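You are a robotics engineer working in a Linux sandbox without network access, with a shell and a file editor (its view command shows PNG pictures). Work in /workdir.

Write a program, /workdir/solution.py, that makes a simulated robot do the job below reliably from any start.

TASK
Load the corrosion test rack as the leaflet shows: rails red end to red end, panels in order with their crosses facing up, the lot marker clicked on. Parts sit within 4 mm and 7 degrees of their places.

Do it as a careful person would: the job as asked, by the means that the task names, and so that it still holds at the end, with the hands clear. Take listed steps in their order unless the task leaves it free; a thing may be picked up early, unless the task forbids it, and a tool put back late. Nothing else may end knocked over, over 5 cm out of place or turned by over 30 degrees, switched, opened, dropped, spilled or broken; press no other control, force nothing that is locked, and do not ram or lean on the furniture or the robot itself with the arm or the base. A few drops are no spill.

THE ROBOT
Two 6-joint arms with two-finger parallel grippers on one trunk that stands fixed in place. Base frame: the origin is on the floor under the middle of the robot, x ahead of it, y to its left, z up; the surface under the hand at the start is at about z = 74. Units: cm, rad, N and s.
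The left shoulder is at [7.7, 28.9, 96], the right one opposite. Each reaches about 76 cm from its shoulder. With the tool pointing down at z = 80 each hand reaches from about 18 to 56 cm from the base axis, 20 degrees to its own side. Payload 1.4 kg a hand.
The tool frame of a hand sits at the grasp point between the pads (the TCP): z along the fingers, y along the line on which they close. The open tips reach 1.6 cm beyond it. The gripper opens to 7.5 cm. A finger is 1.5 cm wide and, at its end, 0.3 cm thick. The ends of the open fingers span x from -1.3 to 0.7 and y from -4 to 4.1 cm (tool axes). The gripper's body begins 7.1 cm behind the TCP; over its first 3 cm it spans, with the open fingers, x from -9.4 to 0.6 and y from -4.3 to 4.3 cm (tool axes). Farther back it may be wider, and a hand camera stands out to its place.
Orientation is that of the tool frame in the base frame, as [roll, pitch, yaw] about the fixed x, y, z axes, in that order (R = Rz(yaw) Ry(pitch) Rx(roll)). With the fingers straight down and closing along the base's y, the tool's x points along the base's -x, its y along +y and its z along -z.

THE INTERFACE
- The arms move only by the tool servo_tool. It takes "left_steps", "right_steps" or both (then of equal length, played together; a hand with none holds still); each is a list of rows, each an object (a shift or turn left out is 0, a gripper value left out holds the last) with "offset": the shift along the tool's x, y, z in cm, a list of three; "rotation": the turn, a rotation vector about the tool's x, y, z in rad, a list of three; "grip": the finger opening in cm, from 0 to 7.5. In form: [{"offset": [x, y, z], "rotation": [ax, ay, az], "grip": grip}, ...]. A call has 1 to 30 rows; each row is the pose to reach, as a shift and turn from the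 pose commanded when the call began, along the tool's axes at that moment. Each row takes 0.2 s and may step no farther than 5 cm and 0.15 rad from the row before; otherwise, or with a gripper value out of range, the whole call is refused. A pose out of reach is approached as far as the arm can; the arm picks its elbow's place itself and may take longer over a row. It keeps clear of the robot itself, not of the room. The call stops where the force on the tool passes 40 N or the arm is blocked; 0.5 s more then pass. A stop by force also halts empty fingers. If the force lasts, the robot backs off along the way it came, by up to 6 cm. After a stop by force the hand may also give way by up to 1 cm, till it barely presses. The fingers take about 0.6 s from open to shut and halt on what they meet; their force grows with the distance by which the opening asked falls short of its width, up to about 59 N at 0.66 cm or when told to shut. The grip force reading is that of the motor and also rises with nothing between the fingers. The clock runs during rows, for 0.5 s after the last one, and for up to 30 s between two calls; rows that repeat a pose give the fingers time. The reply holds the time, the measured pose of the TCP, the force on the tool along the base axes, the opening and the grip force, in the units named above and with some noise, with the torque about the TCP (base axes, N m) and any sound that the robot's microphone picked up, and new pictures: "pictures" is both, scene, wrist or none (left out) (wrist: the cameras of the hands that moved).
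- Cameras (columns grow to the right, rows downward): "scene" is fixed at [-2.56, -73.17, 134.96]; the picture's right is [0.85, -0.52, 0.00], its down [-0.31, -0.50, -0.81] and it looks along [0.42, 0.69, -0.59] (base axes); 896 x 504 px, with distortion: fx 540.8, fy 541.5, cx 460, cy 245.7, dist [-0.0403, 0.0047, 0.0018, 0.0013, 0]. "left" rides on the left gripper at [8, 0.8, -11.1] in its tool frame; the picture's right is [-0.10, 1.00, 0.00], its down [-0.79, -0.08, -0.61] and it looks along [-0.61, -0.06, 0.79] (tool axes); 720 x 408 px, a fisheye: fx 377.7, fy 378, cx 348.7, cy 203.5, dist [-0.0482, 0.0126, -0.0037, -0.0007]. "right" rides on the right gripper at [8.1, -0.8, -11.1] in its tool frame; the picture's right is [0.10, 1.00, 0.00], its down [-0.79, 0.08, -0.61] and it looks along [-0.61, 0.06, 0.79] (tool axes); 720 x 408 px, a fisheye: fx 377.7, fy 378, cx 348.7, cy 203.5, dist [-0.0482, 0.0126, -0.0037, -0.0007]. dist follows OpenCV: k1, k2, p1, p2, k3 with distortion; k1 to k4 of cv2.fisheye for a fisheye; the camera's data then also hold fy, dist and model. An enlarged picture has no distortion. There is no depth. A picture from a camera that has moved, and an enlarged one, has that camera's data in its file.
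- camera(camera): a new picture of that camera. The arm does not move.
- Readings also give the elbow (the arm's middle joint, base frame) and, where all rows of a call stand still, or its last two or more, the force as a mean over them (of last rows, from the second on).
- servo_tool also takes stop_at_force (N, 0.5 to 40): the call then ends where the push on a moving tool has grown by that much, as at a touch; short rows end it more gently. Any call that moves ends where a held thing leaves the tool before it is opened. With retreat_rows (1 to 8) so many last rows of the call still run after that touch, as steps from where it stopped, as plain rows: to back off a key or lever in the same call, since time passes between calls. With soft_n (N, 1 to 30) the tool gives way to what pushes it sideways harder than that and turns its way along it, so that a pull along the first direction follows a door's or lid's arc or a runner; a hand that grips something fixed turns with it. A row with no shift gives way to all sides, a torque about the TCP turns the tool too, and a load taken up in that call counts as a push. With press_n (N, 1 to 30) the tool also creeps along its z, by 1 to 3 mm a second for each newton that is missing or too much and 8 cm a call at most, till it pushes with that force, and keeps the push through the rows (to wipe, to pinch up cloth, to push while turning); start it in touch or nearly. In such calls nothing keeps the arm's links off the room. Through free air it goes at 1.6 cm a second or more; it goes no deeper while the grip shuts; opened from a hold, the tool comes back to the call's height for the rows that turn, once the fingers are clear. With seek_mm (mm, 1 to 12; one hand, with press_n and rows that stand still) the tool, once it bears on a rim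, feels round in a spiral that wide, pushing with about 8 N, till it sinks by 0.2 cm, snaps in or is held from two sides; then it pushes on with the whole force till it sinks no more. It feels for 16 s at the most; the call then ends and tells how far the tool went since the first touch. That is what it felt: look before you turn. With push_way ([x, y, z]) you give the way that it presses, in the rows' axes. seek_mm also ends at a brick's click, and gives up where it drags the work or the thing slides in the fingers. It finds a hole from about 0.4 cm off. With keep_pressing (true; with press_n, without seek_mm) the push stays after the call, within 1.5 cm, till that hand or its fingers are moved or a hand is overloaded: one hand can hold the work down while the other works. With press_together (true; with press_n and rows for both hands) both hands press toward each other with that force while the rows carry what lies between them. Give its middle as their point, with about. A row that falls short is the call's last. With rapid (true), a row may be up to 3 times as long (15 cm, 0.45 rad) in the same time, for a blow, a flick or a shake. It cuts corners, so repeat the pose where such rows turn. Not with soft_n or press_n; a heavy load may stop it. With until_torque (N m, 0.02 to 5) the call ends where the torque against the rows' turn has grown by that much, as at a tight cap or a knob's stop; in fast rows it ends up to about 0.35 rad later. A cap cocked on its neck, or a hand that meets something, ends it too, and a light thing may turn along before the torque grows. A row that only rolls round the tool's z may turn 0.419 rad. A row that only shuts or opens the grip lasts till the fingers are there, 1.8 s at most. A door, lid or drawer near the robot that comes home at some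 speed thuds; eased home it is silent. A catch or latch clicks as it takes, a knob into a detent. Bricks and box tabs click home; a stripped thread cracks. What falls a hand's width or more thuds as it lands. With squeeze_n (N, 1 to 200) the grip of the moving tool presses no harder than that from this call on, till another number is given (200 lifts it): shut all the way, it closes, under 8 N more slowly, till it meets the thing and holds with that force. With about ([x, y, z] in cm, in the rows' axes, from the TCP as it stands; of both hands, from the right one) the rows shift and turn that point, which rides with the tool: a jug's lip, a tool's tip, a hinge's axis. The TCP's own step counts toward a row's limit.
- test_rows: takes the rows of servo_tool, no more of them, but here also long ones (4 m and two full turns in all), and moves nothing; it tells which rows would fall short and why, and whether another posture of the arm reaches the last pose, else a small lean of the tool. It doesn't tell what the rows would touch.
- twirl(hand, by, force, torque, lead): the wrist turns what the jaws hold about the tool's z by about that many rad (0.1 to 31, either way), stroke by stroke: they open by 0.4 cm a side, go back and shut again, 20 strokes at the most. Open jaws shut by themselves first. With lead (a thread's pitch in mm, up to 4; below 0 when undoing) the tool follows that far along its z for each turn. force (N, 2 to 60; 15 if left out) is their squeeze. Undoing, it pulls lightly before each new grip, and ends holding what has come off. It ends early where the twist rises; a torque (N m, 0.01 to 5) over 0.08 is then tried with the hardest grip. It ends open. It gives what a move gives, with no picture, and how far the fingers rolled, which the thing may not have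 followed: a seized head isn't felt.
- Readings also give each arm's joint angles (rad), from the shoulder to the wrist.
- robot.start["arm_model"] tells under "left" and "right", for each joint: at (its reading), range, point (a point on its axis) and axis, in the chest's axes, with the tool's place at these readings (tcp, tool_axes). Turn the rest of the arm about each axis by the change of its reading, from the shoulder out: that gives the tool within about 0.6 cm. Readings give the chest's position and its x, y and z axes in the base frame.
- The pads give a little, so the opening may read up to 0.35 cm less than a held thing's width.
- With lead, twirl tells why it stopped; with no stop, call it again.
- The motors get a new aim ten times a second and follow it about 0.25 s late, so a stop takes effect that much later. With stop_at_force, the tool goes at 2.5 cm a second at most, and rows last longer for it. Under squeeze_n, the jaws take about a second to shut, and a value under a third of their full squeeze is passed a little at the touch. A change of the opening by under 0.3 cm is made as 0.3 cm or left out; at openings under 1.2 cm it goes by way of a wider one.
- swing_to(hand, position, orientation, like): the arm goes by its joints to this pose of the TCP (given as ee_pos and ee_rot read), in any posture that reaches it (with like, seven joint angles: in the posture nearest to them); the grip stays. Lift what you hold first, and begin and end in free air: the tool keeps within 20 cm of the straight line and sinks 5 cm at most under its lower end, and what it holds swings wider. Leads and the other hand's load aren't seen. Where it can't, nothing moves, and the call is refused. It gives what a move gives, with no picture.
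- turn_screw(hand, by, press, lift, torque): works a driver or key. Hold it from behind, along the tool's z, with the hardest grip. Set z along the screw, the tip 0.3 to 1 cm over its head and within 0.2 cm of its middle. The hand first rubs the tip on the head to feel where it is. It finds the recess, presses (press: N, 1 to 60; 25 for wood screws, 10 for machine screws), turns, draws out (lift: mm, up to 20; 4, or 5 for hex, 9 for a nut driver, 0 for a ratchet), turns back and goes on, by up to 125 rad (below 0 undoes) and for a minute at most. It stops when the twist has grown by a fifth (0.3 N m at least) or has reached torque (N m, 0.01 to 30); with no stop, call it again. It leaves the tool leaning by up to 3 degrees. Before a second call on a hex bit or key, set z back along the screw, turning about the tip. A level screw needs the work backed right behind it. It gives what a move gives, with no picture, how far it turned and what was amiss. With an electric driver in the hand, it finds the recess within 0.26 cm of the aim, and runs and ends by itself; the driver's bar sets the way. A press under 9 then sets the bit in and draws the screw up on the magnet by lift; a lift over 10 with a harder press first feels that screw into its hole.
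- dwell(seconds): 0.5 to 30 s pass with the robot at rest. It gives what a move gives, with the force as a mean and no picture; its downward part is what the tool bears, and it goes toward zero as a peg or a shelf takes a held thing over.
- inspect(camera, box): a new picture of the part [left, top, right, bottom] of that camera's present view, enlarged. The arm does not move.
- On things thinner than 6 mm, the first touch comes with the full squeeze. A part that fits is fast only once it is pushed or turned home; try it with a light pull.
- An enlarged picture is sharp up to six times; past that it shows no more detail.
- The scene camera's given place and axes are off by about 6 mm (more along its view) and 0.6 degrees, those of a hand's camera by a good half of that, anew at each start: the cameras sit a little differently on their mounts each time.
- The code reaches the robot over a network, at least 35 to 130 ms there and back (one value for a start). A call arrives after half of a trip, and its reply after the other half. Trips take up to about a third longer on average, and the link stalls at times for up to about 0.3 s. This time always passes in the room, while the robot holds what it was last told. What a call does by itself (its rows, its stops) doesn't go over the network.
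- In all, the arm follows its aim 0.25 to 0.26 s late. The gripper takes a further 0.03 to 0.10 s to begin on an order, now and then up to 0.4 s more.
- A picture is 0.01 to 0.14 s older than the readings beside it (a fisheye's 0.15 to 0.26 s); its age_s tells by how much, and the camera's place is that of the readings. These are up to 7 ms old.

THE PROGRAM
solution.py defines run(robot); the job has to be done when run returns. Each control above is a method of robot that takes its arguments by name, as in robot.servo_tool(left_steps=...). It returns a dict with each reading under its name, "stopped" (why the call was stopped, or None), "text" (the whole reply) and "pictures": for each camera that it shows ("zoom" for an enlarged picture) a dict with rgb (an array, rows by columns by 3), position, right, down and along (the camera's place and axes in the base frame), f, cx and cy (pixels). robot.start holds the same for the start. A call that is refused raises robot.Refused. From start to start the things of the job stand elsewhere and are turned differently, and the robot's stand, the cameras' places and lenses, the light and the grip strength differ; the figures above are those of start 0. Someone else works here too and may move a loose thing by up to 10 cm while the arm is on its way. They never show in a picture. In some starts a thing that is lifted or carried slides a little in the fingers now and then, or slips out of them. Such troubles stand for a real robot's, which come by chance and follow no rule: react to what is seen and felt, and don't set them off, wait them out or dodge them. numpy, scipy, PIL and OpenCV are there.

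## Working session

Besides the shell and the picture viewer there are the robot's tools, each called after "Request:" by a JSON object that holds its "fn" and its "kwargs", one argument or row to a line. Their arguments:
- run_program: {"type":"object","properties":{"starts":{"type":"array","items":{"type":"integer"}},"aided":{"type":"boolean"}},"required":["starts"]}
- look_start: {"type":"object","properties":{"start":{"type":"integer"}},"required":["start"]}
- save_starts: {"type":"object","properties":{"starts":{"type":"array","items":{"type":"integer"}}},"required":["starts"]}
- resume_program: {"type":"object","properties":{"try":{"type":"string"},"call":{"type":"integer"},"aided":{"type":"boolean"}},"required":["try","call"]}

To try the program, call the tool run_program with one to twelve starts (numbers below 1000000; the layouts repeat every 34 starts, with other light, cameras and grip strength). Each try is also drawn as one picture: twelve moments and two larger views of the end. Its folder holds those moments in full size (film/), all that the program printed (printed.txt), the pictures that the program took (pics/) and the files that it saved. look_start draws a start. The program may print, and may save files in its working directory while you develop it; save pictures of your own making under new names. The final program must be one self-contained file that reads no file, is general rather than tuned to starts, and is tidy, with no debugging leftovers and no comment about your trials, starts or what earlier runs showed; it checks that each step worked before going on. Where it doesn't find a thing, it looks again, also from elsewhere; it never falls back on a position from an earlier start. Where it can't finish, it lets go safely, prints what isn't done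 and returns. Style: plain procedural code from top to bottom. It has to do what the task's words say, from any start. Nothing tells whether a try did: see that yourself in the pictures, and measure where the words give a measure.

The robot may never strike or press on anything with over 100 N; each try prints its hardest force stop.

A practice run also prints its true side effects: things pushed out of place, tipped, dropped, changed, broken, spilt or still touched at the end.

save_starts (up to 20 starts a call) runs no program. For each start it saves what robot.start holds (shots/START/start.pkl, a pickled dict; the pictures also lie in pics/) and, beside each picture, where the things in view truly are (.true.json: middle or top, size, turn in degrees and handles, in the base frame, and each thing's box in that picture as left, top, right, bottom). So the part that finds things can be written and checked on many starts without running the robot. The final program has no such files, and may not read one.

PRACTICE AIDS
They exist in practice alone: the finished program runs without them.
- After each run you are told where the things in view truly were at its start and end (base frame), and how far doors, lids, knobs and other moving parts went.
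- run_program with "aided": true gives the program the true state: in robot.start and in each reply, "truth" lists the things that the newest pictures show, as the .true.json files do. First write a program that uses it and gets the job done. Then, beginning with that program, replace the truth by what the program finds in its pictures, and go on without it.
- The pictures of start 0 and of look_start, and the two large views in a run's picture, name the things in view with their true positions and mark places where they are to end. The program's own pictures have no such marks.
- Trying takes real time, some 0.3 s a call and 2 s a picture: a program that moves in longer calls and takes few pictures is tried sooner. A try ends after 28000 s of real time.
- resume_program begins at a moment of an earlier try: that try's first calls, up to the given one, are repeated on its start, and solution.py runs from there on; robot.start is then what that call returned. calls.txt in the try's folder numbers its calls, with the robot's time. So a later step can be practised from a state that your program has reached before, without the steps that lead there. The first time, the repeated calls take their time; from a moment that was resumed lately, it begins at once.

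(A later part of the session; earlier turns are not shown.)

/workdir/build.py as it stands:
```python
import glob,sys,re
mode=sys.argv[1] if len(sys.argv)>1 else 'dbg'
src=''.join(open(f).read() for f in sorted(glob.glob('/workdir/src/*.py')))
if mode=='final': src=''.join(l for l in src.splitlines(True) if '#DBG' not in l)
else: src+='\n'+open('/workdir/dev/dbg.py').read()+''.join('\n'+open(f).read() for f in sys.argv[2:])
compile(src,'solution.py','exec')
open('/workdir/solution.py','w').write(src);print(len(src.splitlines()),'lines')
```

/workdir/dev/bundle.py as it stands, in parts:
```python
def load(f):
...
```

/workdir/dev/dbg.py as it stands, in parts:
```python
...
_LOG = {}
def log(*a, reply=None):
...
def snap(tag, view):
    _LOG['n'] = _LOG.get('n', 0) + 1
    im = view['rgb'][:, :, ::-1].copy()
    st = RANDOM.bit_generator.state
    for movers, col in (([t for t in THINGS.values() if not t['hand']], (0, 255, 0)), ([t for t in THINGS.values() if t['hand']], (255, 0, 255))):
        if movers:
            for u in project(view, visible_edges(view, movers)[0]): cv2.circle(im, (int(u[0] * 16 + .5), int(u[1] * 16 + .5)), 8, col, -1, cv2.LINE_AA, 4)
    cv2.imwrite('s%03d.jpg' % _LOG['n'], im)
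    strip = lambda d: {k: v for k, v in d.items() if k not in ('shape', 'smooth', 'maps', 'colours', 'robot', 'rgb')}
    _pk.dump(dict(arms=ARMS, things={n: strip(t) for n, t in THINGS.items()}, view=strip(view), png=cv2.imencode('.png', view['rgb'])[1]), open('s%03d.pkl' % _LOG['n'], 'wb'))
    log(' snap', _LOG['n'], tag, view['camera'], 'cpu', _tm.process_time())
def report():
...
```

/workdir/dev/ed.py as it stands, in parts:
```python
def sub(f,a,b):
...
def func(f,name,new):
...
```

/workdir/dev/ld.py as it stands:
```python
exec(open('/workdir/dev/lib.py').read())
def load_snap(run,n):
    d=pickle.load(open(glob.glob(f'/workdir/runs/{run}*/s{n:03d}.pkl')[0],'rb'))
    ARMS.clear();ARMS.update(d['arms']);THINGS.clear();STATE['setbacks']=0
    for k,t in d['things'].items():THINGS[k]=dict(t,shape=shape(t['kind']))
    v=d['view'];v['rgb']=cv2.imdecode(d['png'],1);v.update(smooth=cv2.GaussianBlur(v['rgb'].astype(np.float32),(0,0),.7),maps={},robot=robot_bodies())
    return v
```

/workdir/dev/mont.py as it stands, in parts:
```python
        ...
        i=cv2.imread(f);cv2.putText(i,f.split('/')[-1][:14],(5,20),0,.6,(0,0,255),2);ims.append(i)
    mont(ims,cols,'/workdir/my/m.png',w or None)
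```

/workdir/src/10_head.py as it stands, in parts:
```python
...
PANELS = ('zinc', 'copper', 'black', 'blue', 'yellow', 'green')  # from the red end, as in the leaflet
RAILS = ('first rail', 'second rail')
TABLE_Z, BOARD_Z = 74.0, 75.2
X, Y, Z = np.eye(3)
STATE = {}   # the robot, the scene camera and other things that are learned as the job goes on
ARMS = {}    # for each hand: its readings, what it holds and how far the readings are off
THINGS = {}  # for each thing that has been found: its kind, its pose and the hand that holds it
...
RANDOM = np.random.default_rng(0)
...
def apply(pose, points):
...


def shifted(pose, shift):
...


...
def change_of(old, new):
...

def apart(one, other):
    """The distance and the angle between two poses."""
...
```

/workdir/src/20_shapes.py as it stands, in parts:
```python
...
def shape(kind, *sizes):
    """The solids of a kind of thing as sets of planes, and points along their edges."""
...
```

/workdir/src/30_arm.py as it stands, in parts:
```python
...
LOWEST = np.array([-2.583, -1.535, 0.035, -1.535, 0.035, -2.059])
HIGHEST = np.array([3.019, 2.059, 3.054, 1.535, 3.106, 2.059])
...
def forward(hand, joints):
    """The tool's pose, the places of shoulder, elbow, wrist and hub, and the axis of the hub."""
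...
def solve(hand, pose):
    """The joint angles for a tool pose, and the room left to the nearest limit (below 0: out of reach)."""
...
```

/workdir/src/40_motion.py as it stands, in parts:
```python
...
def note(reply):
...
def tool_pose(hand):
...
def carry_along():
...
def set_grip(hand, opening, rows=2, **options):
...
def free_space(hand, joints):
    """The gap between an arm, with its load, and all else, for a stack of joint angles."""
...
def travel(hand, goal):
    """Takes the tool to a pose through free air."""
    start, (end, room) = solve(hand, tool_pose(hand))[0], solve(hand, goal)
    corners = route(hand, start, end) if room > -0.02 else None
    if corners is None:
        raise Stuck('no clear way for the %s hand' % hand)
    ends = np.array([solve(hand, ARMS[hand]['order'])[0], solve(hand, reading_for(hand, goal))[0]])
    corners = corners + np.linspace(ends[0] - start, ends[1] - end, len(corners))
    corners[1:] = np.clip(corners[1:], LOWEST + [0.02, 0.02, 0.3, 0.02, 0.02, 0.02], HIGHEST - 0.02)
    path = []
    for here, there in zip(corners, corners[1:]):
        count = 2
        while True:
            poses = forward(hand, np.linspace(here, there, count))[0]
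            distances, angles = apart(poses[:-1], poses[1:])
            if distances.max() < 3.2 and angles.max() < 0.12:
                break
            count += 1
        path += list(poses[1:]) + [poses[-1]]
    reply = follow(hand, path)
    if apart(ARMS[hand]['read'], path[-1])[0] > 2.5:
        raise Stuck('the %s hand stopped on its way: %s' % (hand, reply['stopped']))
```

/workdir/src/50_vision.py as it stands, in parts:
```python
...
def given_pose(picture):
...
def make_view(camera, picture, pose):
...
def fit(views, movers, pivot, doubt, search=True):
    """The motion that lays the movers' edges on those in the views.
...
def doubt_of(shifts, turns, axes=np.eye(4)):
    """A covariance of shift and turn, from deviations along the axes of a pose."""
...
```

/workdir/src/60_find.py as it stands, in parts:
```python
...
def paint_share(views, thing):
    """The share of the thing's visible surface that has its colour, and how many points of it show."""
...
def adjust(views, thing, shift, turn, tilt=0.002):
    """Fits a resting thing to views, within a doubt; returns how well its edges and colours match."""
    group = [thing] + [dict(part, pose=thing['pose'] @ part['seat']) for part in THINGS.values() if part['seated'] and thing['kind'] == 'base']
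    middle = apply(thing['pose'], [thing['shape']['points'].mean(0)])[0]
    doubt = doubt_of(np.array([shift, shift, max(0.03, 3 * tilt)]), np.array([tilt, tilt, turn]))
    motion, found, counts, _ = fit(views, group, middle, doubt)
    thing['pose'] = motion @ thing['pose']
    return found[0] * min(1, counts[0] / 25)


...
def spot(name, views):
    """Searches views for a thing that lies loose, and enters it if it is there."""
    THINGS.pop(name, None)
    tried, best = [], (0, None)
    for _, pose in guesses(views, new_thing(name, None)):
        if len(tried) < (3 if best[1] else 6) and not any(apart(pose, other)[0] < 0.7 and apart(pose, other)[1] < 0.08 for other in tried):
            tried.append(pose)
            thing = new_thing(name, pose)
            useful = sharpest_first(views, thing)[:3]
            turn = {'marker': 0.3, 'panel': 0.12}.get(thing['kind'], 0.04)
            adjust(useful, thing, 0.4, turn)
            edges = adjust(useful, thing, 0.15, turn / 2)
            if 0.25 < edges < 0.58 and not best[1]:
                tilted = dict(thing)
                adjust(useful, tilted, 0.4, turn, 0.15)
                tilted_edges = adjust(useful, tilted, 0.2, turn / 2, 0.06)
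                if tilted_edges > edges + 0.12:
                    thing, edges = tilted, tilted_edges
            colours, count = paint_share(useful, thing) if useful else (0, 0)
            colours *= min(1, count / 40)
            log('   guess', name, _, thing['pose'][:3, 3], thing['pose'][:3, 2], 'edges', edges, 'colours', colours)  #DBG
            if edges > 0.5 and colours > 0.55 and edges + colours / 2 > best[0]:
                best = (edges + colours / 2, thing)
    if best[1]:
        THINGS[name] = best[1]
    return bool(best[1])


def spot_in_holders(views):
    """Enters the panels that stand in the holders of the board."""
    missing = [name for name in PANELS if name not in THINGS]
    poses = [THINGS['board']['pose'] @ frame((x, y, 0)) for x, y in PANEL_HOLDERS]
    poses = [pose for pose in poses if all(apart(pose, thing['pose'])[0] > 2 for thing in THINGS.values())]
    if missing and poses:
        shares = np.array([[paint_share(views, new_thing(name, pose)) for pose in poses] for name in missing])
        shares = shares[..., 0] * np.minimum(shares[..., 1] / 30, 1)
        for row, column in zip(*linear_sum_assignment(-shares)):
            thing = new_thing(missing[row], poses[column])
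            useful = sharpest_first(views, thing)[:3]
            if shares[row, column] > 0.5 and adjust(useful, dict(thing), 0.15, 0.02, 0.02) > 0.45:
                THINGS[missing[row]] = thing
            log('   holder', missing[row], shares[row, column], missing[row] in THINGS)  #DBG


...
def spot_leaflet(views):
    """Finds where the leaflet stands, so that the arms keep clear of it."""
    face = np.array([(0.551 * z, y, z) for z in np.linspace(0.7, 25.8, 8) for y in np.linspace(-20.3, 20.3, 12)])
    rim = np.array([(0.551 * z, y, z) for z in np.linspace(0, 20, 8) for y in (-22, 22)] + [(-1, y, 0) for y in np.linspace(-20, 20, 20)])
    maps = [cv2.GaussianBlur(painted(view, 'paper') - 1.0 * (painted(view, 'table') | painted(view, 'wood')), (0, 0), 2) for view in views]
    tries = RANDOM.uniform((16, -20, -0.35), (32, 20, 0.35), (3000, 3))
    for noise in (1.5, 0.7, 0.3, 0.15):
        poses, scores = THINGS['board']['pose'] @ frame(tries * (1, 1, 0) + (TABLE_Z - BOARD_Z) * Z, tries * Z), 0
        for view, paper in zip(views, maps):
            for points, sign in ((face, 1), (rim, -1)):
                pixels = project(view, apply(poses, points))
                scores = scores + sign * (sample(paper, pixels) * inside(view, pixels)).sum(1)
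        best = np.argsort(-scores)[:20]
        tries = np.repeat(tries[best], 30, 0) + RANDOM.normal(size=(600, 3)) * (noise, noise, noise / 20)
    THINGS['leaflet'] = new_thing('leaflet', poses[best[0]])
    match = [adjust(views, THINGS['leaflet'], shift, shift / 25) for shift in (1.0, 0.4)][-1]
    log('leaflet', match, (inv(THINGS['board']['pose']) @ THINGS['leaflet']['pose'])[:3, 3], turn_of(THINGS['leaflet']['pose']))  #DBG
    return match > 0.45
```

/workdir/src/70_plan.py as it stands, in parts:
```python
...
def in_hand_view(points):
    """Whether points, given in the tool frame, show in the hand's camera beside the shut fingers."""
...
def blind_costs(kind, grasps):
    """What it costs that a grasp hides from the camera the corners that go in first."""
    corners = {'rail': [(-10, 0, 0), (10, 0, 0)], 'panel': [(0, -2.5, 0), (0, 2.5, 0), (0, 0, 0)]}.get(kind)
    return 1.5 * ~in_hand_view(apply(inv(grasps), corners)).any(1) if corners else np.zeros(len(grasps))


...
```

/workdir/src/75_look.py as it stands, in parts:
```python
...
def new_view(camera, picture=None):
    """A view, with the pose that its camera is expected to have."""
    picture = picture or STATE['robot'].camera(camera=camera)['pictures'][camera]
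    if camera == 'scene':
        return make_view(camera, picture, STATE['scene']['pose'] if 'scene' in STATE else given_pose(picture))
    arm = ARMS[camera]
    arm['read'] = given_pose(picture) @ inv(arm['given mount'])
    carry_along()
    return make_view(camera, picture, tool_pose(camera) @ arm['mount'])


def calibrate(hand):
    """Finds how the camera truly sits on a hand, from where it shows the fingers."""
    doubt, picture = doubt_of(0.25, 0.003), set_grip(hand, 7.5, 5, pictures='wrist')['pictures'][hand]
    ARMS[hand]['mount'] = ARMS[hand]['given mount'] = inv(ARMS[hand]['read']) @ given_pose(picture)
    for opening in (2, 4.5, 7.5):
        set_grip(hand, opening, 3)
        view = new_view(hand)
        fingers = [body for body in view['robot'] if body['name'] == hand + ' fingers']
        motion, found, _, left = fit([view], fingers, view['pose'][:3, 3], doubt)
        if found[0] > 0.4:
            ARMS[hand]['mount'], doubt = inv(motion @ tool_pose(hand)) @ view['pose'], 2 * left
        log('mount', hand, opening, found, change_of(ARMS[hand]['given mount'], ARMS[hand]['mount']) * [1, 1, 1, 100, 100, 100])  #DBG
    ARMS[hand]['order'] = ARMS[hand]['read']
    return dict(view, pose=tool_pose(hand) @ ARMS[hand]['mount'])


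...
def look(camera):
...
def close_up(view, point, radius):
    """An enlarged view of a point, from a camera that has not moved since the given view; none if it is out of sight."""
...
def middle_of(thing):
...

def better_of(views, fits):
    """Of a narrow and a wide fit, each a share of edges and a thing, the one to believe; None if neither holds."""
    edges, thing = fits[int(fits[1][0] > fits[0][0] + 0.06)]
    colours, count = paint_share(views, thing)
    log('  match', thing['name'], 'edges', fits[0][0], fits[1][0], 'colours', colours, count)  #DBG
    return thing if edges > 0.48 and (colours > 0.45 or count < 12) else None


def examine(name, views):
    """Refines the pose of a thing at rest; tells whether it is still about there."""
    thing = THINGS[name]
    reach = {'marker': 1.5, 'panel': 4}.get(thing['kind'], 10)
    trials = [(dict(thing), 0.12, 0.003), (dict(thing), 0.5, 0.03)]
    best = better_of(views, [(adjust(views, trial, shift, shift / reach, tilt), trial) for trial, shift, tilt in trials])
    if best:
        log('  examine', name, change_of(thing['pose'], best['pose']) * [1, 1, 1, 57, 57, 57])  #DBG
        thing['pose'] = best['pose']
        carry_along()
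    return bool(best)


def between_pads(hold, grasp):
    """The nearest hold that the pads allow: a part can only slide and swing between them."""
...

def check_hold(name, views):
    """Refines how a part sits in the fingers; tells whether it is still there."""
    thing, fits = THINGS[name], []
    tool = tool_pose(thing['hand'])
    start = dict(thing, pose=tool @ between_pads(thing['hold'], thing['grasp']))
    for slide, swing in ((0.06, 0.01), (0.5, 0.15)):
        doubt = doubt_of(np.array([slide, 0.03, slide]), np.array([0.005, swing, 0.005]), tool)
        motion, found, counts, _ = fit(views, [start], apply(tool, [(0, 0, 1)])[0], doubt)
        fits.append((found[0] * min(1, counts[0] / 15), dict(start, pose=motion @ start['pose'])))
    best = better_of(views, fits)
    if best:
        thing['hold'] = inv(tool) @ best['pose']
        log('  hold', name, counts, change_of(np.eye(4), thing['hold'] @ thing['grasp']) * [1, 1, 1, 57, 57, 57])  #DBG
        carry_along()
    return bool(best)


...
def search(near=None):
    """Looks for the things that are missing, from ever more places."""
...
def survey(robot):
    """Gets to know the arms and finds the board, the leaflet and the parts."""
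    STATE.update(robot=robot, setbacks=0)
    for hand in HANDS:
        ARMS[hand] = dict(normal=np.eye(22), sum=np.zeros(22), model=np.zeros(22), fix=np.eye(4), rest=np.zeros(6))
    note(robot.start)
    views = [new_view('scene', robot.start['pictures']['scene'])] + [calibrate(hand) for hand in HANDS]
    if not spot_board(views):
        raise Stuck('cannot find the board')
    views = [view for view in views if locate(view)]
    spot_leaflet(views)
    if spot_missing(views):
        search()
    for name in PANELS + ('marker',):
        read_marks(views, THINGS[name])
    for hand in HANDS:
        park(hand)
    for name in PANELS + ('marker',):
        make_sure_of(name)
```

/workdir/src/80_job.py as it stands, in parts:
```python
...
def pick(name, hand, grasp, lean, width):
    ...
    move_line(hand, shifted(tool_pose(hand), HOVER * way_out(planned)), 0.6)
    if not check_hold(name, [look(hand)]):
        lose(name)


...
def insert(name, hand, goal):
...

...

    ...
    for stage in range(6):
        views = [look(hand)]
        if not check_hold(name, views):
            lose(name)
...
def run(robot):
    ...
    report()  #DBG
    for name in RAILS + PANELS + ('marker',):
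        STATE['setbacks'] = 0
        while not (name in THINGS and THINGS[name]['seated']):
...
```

```bash
cd /workdir && ./lg 012_start1 'STEP\|SET\|inserted\|seat check\|match base\|examine base\|guess base' 120 | head -70
```

```text
  13.1    guess base 0.93 [47.1  -9.45 75.22] [0. 0. 1.] edges 0.7 colours 0.98
  13.1    guess base 0.67 [48.15 -9.72 75.21] [ 0. -0.  1.] edges 0.3 colours 0.76
  13.1    guess base 0.56 [49.09 -9.12 75.19] [-0.  0.  1.] edges 0.27 colours 0.69
  35.4 STEP first rail pick right 0.89 0.8 [ 0.    0.   -1.    6.01  0.    2.66]
  64.2 STEP first rail place right 0.45 None 
  66.2   match base edges 0.72 0.72 colours 1.0 32
  66.2   examine base [ 0.03 -0.    0.   -0.01 -0.   -0.1 ]
  68.2   match base edges 0.68 0.7 colours 1.0 29
  68.2   examine base [ 0.01 -0.01  0.01 -0.03 -0.   -0.02]
  71.6   match base edges 0.69 0.7 colours 1.0 23
  71.6   examine base [ 0.01  0.    0.01 -0.02  0.   -0.01]
  75.4   match base edges 0.71 0.72 colours 1.0 23
  75.4   examine base [ 0.   -0.    0.   -0.03 -0.   -0.02]
  79.2   match base edges 0.7 0.7 colours 1.0 24
  79.2   examine base [ 0.   -0.    0.   -0.02 -0.   -0.01]
  82.6   match base edges 0.69 0.7 colours 1.0 24
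  82.6   examine base [ 0.    0.    0.   -0.01 -0.    0.  ]
  93.5   match base edges 0.7 0.7 colours 1.0 22
  93.5   examine base [-0.02  0.    0.   -0.01  0.    0.02]
  93.5 inserted [-0.02 -0.05  0.12] [-0.47  0.52  0.09]
  98.8   match base edges 0.74 0.75 colours 1.0 33
  98.8   examine base [-0.01  0.02  0.01  0.03  0.02 -0.06]
  98.8 seat check first rail [0.81] [216] [-0.    0.    0.05] [-0.01  0.01  0.03]
  98.8 STEP second rail pick right 3.02 0.8 [ 0.26  0.   -0.97  5.83  0.    2.64]
 124.4 STEP second rail place right 1.56 None 
 133.0   match base edges 0.71 0.76 colours 1.0 23
 133.0   examine base [-0.01 -0.01 -0.   -0.    0.02 -0.1 ]
 135.0   match base edges 0.75 0.76 colours 1.0 22
 135.0   examine base [-0.   -0.01 -0.    0.01  0.02 -0.08]
 138.5   match base edges 0.76 0.77 colours 1.0 24
 138.5   examine base [-0.   -0.01 -0.    0.01  0.02 -0.07]
 142.0   match base edges 0.75 0.75 colours 1.0 22
 142.0   examine base [-0.01 -0.01 -0.    0.01  0.02 -0.02]
 145.6   match base edges 0.76 0.77 colours 1.0 24
 145.6   examine base [-0.01 -0.   -0.    0.01  0.02  0.01]
 149.1   match base edges 0.75 0.75 colours 1.0 25
 149.1   examine base [-0.   -0.   -0.    0.01  0.02 -0.03]
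 160.2   match base edges 0.7 0.71 colours 1.0 17
 160.2   examine base [ 0.   -0.01 -0.01  0.02  0.02 -0.1 ]
 160.2 inserted [ 0.01 -0.05 -0.01] [-0.14  0.26  0.02]
 165.7   match base edges 0.74 0.74 colours 1.0 33
 165.7   examine base [-0.01 -0.01 -0.    0.    0.01  0.04]
 165.7 seat check second rail [0.88] [162] [ 0.03 -0.   -0.02] [-0.01 -0.06 -0.02]
 165.7 STEP zinc pick right 0.82 0.3 [ 0.    0.71 -0.71  0.   -0.5   6.9 ]
 189.4 STEP zinc place right 0.18 None 
 194.8   match base edges 0.72 0.77 colours 0.0 0
 194.8   examine base [-0.05 -0.08 -0.   -0.02  0.    0.22]
 196.7   match base edges 0.89 0.9 colours 1.0 4
 196.7   examine base [-0.06 -0.02 -0.   -0.01 -0.   -0.01]
 200.1   match base edges 0.89 0.9 colours 1.0 6
 200.1   examine base [-0.03 -0.01 -0.   -0.   -0.01 -0.18]
 203.5   match base edges 0.89 0.88 colours 1.0 6
 203.5   examine base [-0.03 -0.   -0.    0.01 -0.01 -0.19]
 207.1   match base edges 0.9 0.9 colours 1.0 6
 207.1   examine base [-0.01 -0.   -0.    0.01 -0.01 -0.11]
 213.1   match base edges 0.84 0.86 colours 1.0 10
 213.1   examine base [ 0.02 -0.   -0.01 -0.02  0.    0.01]
 213.1 inserted [-0.01  0.13  0.05] [ 0.16  0.01 -0.22]
 218.7   match base edges 0.54 0.52 colours 0.0 0
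 218.7   examine base [ 0.    0.01  0.    0.   -0.    0.02]
 218.7 seat check zinc [0.52] [54] [-0.03  0.01  0.02] [ 0.22 -1.8  -0.86]
 218.7 STEP copper pick left 1.16 5.0 [ 0.5   0.   -0.87 -0.35  0.    7.01]
 250.9 STEP copper place left 0.14 None 
 256.5   match base edges 0.23 0.24 colours 0.0 0
 256.5 SETBACK the base is not where it was
 265.0    guess base 0.81 [47.56  1.57 75.2 ] [-0.  0.  1.] edges 0.71 colours 0.95
 265.0 STEP copper place left 0.14 None 
 273.6   match base edges 0.08 0.08 colours 0.0 0
 273.6 SETBACK the base is not where it was
 281.6    guess base 0.75 [47.56  1.56 75.2 ] [-0.  0.  1.] edges 0.73 colours 1.0
```

```bash
cd /workdir && rm -f my/m.png; python3 - <<'E'
exec(open('/workdir/dev/ld.py').read())
L=open('runs/012_start2/log.txt').read().split('\n');lag=None;k=0
for l in L:
    m=re.search(r'servo (\w+).*lag \[(.*?)\]',l)
    if m:lag=np.array(m[2].split(),float);h=m[1]
    m=re.search(r'snap (\d+) look (left|right)',l)
    if m and int(m[1])%6==0:
        d=pickle.load(open('runs/012_start2/s%03d.pkl'%int(m[1]),'rb'));a=d['arms'][m[2]]
        c=change_of(a['order'],a['read'])[:3]
        print(m[1],m[2],c,lag[:3],'tool',(c-.75*lag[:3])@a['read'][:3,:3],a['given mount'][:3,3],solve(m[2],a['read'])[0])
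E
./lg 012_start1 'snap\|SET\|locate' 100 | sed -n '/213.1/,$p' | head -32
```

```text
6 right [ 0.1  -0.19 -0.1 ] [-0.01 -0.04 -0.07] tool [ 0.16 -0.1   0.05] [  7.9   -0.79 -11.14] [ 0.32  0.2   2.22  0.7   1.57 -1.26]
12 right [ 0.12 -0.17 -0.03] [-0.    0.05 -0.  ] tool [ 0.21 -0.11  0.02] [  7.9   -0.79 -11.14] [ 0.2   0.55  1.73  0.84  1.5  -1.38]
18 right [ 0.19  0.13 -0.02] [0.1  0.02 0.05] tool [0.11 0.11 0.06] [  7.9   -0.79 -11.14] [0.27 0.88 1.15 1.08 1.56 1.83]
24 right [ 0.09 -0.21  0.03] [-0.05 -0.04  0.09] tool [ 0.18 -0.13  0.05] [  7.9   -0.79 -11.14] [ 0.26  0.49  1.86  0.79  1.62 -1.32]
30 right [ 0.07 -0.16  0.  ] [0.   0.01 0.01] tool [ 0.17 -0.07  0.02] [  7.9   -0.79 -11.14] [ 0.28  0.49  1.86  0.79  1.64 -1.31]
36 right [0.1  0.12 0.03] [-0.01  0.02  0.11] tool [ 0.12  0.11 -0.  ] [  7.9   -0.79 -11.14] [-0.3   0.54  1.79  0.61  2.06  1.21]
42 right [ 0.08 -0.05  0.03] [ 0.05 -0.01  0.1 ] tool [-0.   -0.03  0.07] [  7.9   -0.79 -11.14] [0.73 0.52 1.52 0.84 2.16 0.54]
48 right [ 0.02 -0.03 -0.12] [-0.01  0.03 -0.08] tool [ 0.01 -0.03  0.08] [  7.9   -0.79 -11.14] [0.65 0.48 1.68 0.74 2.1  0.48]
54 right [0.18 0.06 0.05] [ 0.04 -0.06  0.11] tool [0.11 0.15 0.01] [  7.9   -0.79 -11.14] [-0.18  0.77  1.36  0.93  1.82  1.37]
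60 right [ 0.01 -0.13 -0.07] [ 0.03 -0.12 -0.04] tool [ 0.02 -0.02  0.05] [  7.9   -0.79 -11.14] [0.53 0.68 1.23 1.25 1.95 0.5 ]
66 right [-0.09 -0.11 -0.07] [-0.07 -0.07 -0.02] tool [ 0.06 -0.04  0.06] [  7.9   -0.79 -11.14] [0.55 0.62 1.3  1.19 1.97 0.49]
72 left [0.01 0.12 0.  ] [-0.06  0.25 -0.09] tool [-0.06 -0.09 -0.01] [  8.09   0.77 -11.17] [0.92 0.92 0.96 0.67 1.75 0.97]
78 right [ 0.22 -0.33 -0.03] [ 0.1  -0.21  0.03] tool [ 0.18 -0.14  0.01] [  7.9   -0.79 -11.14] [-0.28  0.26  1.93  1.01  1.33 -1.87]
84 right [-0.03 -0.06 -0.  ] [-0.02 -0.02  0.03] tool [ 0.03 -0.03  0.03] [  7.9   -0.79 -11.14] [0.4  0.51 1.64 0.89 1.98 0.34]
90 left [-0.11 -0.18  0.15] [-0.09 -0.08  0.11] tool [-0.13 -0.04  0.04] [  8.09   0.77 -11.17] [ 0.62  0.31  1.99  0.27  0.92 -0.77]
96 left [ 0.03 -0.02  0.05] [-0.   -0.01  0.04] tool [-0.03 -0.02  0.01] [  8.09   0.77 -11.17] [1.06 1.08 0.78 0.53 2.06 1.02]
102 right [0.04 0.12 0.1 ] [0.02 0.01 0.1 ] tool [ 0.06  0.1  -0.02] [  7.9   -0.79 -11.14] [-0.47  0.38  2.31  0.43  1.56  0.33]
108 right [ 0.11 -0.09 -0.11] [ 0.05 -0.04  0.03] tool [ 0.14 -0.07  0.05] [  7.9   -0.79 -11.14] [ 0.56  0.37  2.33 -0.    0.91 -0.95]
114 right [0.2  0.11 0.16] [0.03 0.03 0.05] tool [0.17 0.15 0.02] [  7.9   -0.79 -11.14] [-0.46  0.74  1.87  0.72  0.76  1.26]
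120 right [0.16 0.15 0.09] [-0.03  0.04 -0.05] tool [0.2  0.16 0.03] [  7.9   -0.79 -11.14] [-0.44  0.73  1.87  0.71  0.77  1.27]
126 right [0.15 0.11 0.16] [-0.02 -0.03  0.06] tool [0.19 0.14 0.04] [  7.9   -0.79 -11.14] [-0.43  0.71  1.84  0.78  0.76  1.27]
132 right [0.19 0.17 0.13] [0.01 0.04 0.05] tool [0.18 0.15 0.07] [  7.9   -0.79 -11.14] [-0.42  0.65  1.81  0.87  0.75  1.27]
138 right [0.36 0.44 0.82] [0.2  0.35 0.7 ] tool [ 0.36  0.18 -0.01] [  7.9   -0.79 -11.14] [-0.42  0.79  1.83  0.71  0.71  1.26]
 213.1  locate right 0.73 [ 0.02  0.07  0.07 -0.01 -0.11 -0.05]
 213.1  snap 39 look right cpu 30.92
 218.7  locate right 0.72 [ 0.11 -0.16 -0.01  0.14 -0.08 -0.11]
 218.7  snap 40 look right cpu 31.3
 237.3  locate left 0.79 [0.66 1.13 0.3  2.45 1.39 0.26]
 237.3  snap 41 look left cpu 31.86
 239.8  locate left 0.76 [ 0.17  0.21 -0.12  0.02  0.1   0.26]
 239.8  snap 42 look left cpu 32.1
 245.8  locate left 0.76 [ 0.09 -0.05  0.03 -0.02 -0.05  0.02]
 245.8  snap 43 look left cpu 32.37
 250.9  locate left 0.75 [-0.17 -0.02 -0.03  0.1   0.12 -0.02]
 250.9  snap 44 look left cpu 32.57
 256.5  locate left 0.71 [ 0.16 -0.18 -0.31  2.82  1.39 -0.37]
 256.5  snap 45 look left cpu 33.07
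 256.5 SETBACK the base is not where it was
 265.0  locate scene 0.63 
 265.0  snap 46 look scene cpu 33.56
 273.6  locate left 0.63 [ 0.36  0.06  0.34 -0.21 -0.08  0.  ]
 273.6  snap 47 look left cpu 34.37
 273.6 SETBACK the base is not where it was
 281.6  locate scene 0.73 
 281.6  snap 48 look scene cpu 34.88
 288.8  locate left 0.64 [ 0.01 -0.02  0.01 -0.01  0.16 -0.02]
 288.8  snap 49 look left cpu 35.61
 288.8 SETBACK the base is not where it was
 295.6  locate scene 0.72 
 295.6  snap 50 look scene cpu 36.12
 304.1  locate left 0.65 [ 0.04  0.05 -0.01  0.    0.01  0.09]
 304.1  snap 51 look left cpu 36.91
 304.1 SETBACK the base is not where it was
```

View /workdir/runs/012_start1/film.png

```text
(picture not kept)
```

```bash
cd /workdir && rm -f my/m.png; cat dev/mont.py; cat > sn <<'E'
#!/usr/bin/env python3
import sys,glob,cv2,os
sys.path.insert(0,'/workdir/dev')
import numpy as np
d=glob.glob('/workdir/runs/%s*'%sys.argv[1])[0];ims=[]
for n in sys.argv[2:]:
    im=cv2.imread('%s/s%03d.jpg'%(d,int(n)));s=408/im.shape[0];im=cv2.resize(im,None,fx=s,fy=s,interpolation=cv2.INTER_AREA)[:,:720]
    im=np.pad(im,((0,408-im.shape[0]),(0,720-im.shape[1]),(0,0)));cv2.putText(im,n,(5,20),0,.7,(0,0,255),2);ims.append(im)
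if len(ims)%2 and len(ims)>1:ims.append(0*ims[0])
if os.path.exists('/workdir/my/m.png'):os.remove('/workdir/my/m.png')
cv2.imwrite('/workdir/my/m.png',np.vstack([np.hstack(ims[k:k+2]) for k in range(0,len(ims),2)]))
E
chmod +x sn; ./sn 012_start1 40 41 44 45 46 47; sed -n '/ 218.7 STEP/,/256.5 SETB/p' runs/012_start1/log.txt | grep servo | cut -c1-120
```

```text
import sys,cv2,numpy as np
def mont(ims,cols,out,w=None):
    if w: ims=[cv2.resize(i,(w,int(i.shape[0]*w/i.shape[1])),interpolation=cv2.INTER_AREA) for i in ims]
    H=max(i.shape[0] for i in ims);W=max(i.shape[1] for i in ims)
    rows=-(-len(ims)//cols)
    M=np.zeros((rows*H,cols*W,3),np.uint8)
    for k,i in enumerate(ims):
        y,x=k//cols*H,k%cols*W
        M[y:y+i.shape[0],x:x+i.shape[1]]=i
    cv2.imwrite(out,M)
if __name__=='__main__':
    cols=int(sys.argv[1]);w=int(sys.argv[2])
    ims=[]
    for f in sys.argv[3:]:
        i=cv2.imread(f);cv2.putText(i,f.split('/')[-1][:14],(5,20),0,.6,(0,0,255),2);ims.append(i)
    mont(ims,cols,'/workdir/my/m.png',w or None)
 225.5   servo right 28  F [ 1.7 -1.7  0.1] op 1.24 lag [ 0.16  0.01 -0.16 -0.27 -0.37 -0.2 ]
 230.1   servo right 19  F [ 0.5 -0.3  0.3] op 1.24 lag [-0.05 -0.01 -0.38  0.03 -0.4   0.08]
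 237.3   servo left 27  F [-5.2  2.7 -0.2] op 6.8 lag [-0.02 -0.08  0.15 -0.04  0.13 -0.25]
 239.8   servo left 6  F [ 3.1 -1.1  0.9] op 6.8 lag [-0.03 -0.05 -0.03  0.26  0.36  0.02]
 241.6   servo left 3  F [-0.2  0.4  0.6] op 6.8 lag [ 0.06  0.07  0.09 -0.02 -0.1   0.1 ]
 243.0   servo left 3  F [-3.8  2.1  0.4] op 6.8 lag [-0.01  0.11 -0.02  0.14  0.19  0.28]
 244.4   servo left 3  F [-5.6  3.3 -0.1] op 6.8 lag [ 0.01  0.05  0.03 -0.2  -0.07 -0.01]
 245.8   servo left 3  F [-0.7  0.8  0.8] op 6.8 lag [-0.06  0.01  0.09 -0.08  0.04  0.02]
 250.9   servo left 10  F [ 0.8  0.7 -3.6] op 4.92 lag [-0.13  0.09 -0.27  0.12  0.4  -0.03]
 256.5   servo left 21  F [ 2.4 -0.9 -0.4] op 4.92 lag [ 0.09  0.11 -0.15  0.19 -0.05  0.68]
```

View /workdir/my/m.png

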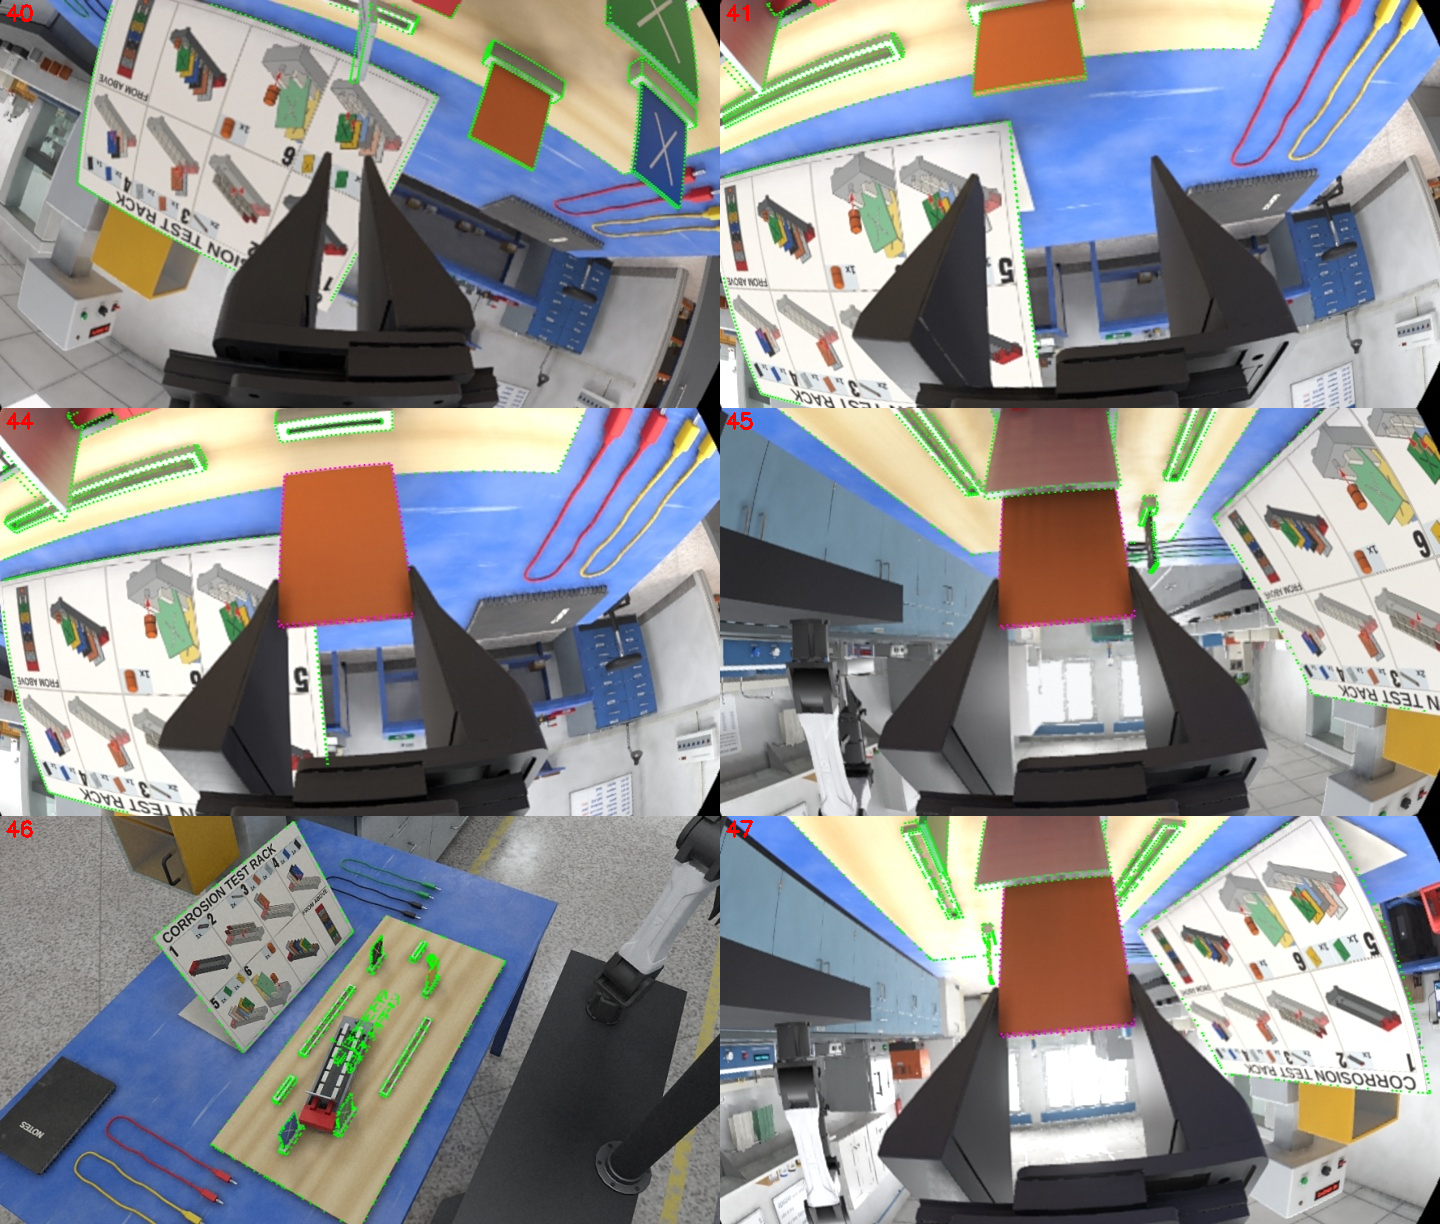

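```bash
cd /workdir && python3 - <<'E'
exec(open('/workdir/dev/ed.py').read())
func('40','route','''
def between(hand, here, there, spacing):
    """Joint angles on the line from here to there, so close that no part of the hand moves farther than the spacing."""
    poses = forward(hand, np.linspace(here, there, 9))[0]
    distances, angles = apart(poses[:-1], poses[1:])
    return np.linspace(here, there, 2 + int(8.4 * np.maximum(distances, 27 * angles).max() / spacing))[1:]


def route(hand, start, goal):
    """Joint angles to pass through on a clear way from start to goal, or None. Where need be it rises at both ends."""
    ends = np.array([start, goal])
    end_gaps, end_poses = free_space(hand, ends), forward(hand, ends)[0]

    def clear(joints, margin):
        distances = norm(forward(hand, joints)[0][..., None, :3, 3] - end_poses[:, :3, 3], axis=-1)
        return (free_space(hand, joints) >= np.minimum((end_gaps - 0.25 + 0.1 * distances).min(-1), margin)).all(-1)

    if clear(between(hand, start, goal, 1.2), 3.5):
        return ends
    for noise, margin in ((0.03, 3.5), (0.15, 3.5), (0.3, 3.5), (0.15, 2), (0.3, 2), (0.5, 2), (0.5, 2), (0.7, 2)):
        lifts = RANDOM.uniform(0, 10, (40, 2, 1)) * (Z + RANDOM.normal(size=(40, 2, 3)) * noise)
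        lifted, room = solve(hand, shifted(end_poses, lifts))
        lifted = np.where(room[..., None] > 0.03, lifted, ends)
        vias = lifted[:, :1] + np.diff(lifted, axis=1) * np.sort(RANDOM.uniform(0, 1, (40, 2, 1)), 1)
        vias += noise * ((RANDOM.normal(size=(40, 1, 6)) + 0.4 * RANDOM.normal(size=(40, 2, 6))) * [0.5, 1, 1, 1, 0.7, 0.7] - [0, 0.7, 0, 0, 0, 0])
        vias = np.clip(vias, LOWEST + [0.1, 0.1, 0.4, 0.1, 0.3, 0.1], HIGHEST - 0.1)
        ways = np.concatenate([np.tile(start, (40, 1, 1)), lifted[:, :1], vias, lifted[:, 1:], np.tile(goal, (40, 1, 1))], 1)
        ways = ways[clear(np.linspace(ways[:, :-1], ways[:, 1:], 5, False, axis=2).reshape(40, -1, 6), margin)]
        for way in ways[np.argsort(norm(np.diff(ways, axis=1), axis=-1).sum(1))][:8]:
            if clear(np.vstack([between(hand, here, there, 1.2) for here, there in zip(way, way[1:])]), margin):
                return way
    return None
''')
sub('40',"""    path = []
    for here, there in zip(corners, corners[1:]):
        count = 2
        while True:
            poses = forward(hand, np.linspace(here, there, count))[0]
            distances, angles = apart(poses[:-1], poses[1:])
            if distances.max() < 3.2 and angles.max() < 0.12:
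                break
            count += 1
        path += list(poses[1:]) + [poses[-1]]
""","""    path = []
    for here, there in zip(corners, corners[1:]):
        path += list(forward(hand, np.vstack([between(hand, here, there, 3.5), there]))[0])
""")
sub('75',"""    arm = ARMS[camera]
    arm['read'] = given_pose(picture) @ inv(arm['given mount'])
    carry_along()
    return make_view(camera, picture, tool_pose(camera) @ arm['mount'])""","""    return make_view(camera, picture, tool_pose(camera) @ ARMS[camera]['mount'])""")
sub('75',"""    doubt, picture = doubt_of(0.25, 0.003), set_grip(hand, 7.5, 5, pictures='wrist')['pictures'][hand]
    ARMS[hand]['mount'] = ARMS[hand]['given mount'] = inv(ARMS[hand]['read']) @ given_pose(picture)
    for opening in (2, 4.5, 7.5):""","""    doubt = doubt_of(0.25, 0.003)
    for opening in (2.5, 7.5):""")
sub('75',"change_of(ARMS[hand]['given mount'], ARMS[hand]['mount']) * [1, 1, 1, 100, 100, 100])","ARMS[hand]['mount'][:3, 3])")
sub('75',"""    note(robot.start)
""","""    note(robot.start)
    for hand, arm in ARMS.items():
        arm['mount'] = inv(arm['read']) @ given_pose(robot.start['pictures'][hand])
""")
# tri-state
sub('60',"""    return found[0] * min(1, counts[0] / 25)
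""","""    return found @ counts / max(counts.sum(), 25), counts.sum()
""")
sub('60','''returns how well its edges and colours match."""''','''returns the share of its edges that were found, and how many points showed."""''')
sub('60',"edges = adjust(useful, thing, 0.15, turn / 2)","edges = adjust(useful, thing, 0.15, turn / 2)[0]")
sub('60',"tilted_edges = adjust(useful, tilted, 0.2, turn / 2, 0.06)","tilted_edges = adjust(useful, tilted, 0.2, turn / 2, 0.06)[0]")
sub('60',"0.15, 0.02, 0.02) > 0.45","0.15, 0.02, 0.02)[0] > 0.45")
sub('60',"shift, shift / 25) for shift","shift, shift / 25)[0] for shift")
func('75','better_of','''
def believe(views, thing, narrow, wide):
    """Takes on the better of two fits, each given as a share of edges, a count of points and a pose.

    Tells whether the thing is there, or None where the views show too little of it."""
    edges, points, pose = wide if wide[0] > narrow[0] + 0.07 and wide[1] > 40 else narrow
    colours, count = paint_share(views, dict(thing, pose=pose))
    log('  match', thing['name'], 'edges', narrow[0], wide[0], points, 'colours', colours, count, change_of(thing['pose'], pose) * [1, 1, 1, 57, 57, 57])  #DBG
    if edges > 0.48 and (colours > 0.45 or count < 12):
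        thing['pose'] = pose
        return True
    return False if points > 40 or (count > 20 and colours < 0.3) else None
''')
func('75','examine','''
def examine(name, views):
    """Refines the pose of a thing at rest, and tells whether it is still about there."""
    thing, fits = THINGS[name], []
    for shift, tilt in ((0.12, 0.003), (0.5, 0.03)):
        trial = dict(thing)
        fits.append((*adjust(views, trial, shift, shift / {'marker': 1.5, 'panel': 4}.get(thing['kind'], 10), tilt), trial['pose']))
    there = believe(views, thing, *fits)
    carry_along()
    return there
''')
func('75','check_hold','''
def check_hold(name, views):
    """Refines how a part sits in the fingers, and tells whether it is still there."""
    thing, fits = THINGS[name], []
    tool = tool_pose(thing['hand'])
    start = dict(thing, pose=tool @ between_pads(thing['hold'], thing['grasp']))
    for slide, swing in ((0.06, 0.01), (0.5, 0.15)):
        doubt = doubt_of(np.array([slide, 0.03, slide]), np.array([0.005, swing, 0.005]), tool)
        motion, found, counts, _ = fit(views, [start], apply(tool, [(0, 0, 1)])[0], doubt)
        fits.append((found[0] * min(1, counts[0] / 15), counts[0], motion @ start['pose']))
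    there = believe(views, thing, *fits)
    thing['hold'] = inv(tool) @ thing['pose']
    log('  hold', name, change_of(np.eye(4), thing['hold'] @ thing['grasp']) * [1, 1, 1, 57, 57, 57])  #DBG
    return there
''')
s=open('/workdir/src/80_job.py').read()
import re
s=re.sub(r"if not (check_hold|examine)\((.*)\):\n",r"if \1(\2) is False:\n",s)
open('/workdir/src/80_job.py','w').write(s)
sub('80',"""        views = [look(hand)]
        if check_hold(name, views) is False:""","""        views = [look(hand)] + (close_up(STATE['scene'], middle_of(thing) - 2 * Z, 11) if stage == 1 else [])
        if check_hold(name, views) is False:""")
sub('70',"""    corners = {'rail': [(-10, 0, 0), (10, 0, 0)], 'panel': [(0, -2.5, 0), (0, 2.5, 0), (0, 0, 0)]}.get(kind)
    return 1.5 * ~in_hand_view(apply(inv(grasps), corners)).any(1) if corners else np.zeros(len(grasps))""",
"""    corners = {'rail': [(-10, 0, 0), (10, 0, 0)], 'panel': [(0, -2.5, 0), (0, 2.5, 0), (0, 0, 0)]}.get(kind)
    return sum(0.75 * ~in_hand_view(apply(inv(grasps), corners - below * Z)).any(1) for below in (0, 3)) if corners else 0""")
sub('70',"hides from the camera the corners that go in first.","hides from the camera the corners that go in first, and what lies below them.")
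sub('80',"    for name in RAILS + PANELS + ('marker',):\n        STATE['setbacks'] = 0","    for name in ORDER:\n        STATE['setbacks'] = 0")
sub('10',"TABLE_Z, BOARD_Z","ORDER = RAILS + PANELS + ('marker',)\nTABLE_Z, BOARD_Z")
s=open('/workdir/dev/dbg.py').read()
s=s.replace("'cpu', _tm.process_time())","'cpu', _tm.process_time(), 'wall', _tm.time() - _LOG.setdefault('w', _tm.time()))");open('/workdir/dev/dbg.py','w').write(s)
E
echo "ORDER=('marker',)" > dev/o1.py; python3 build.py dbg dev/o1.py
```

```text
1798 lines
```

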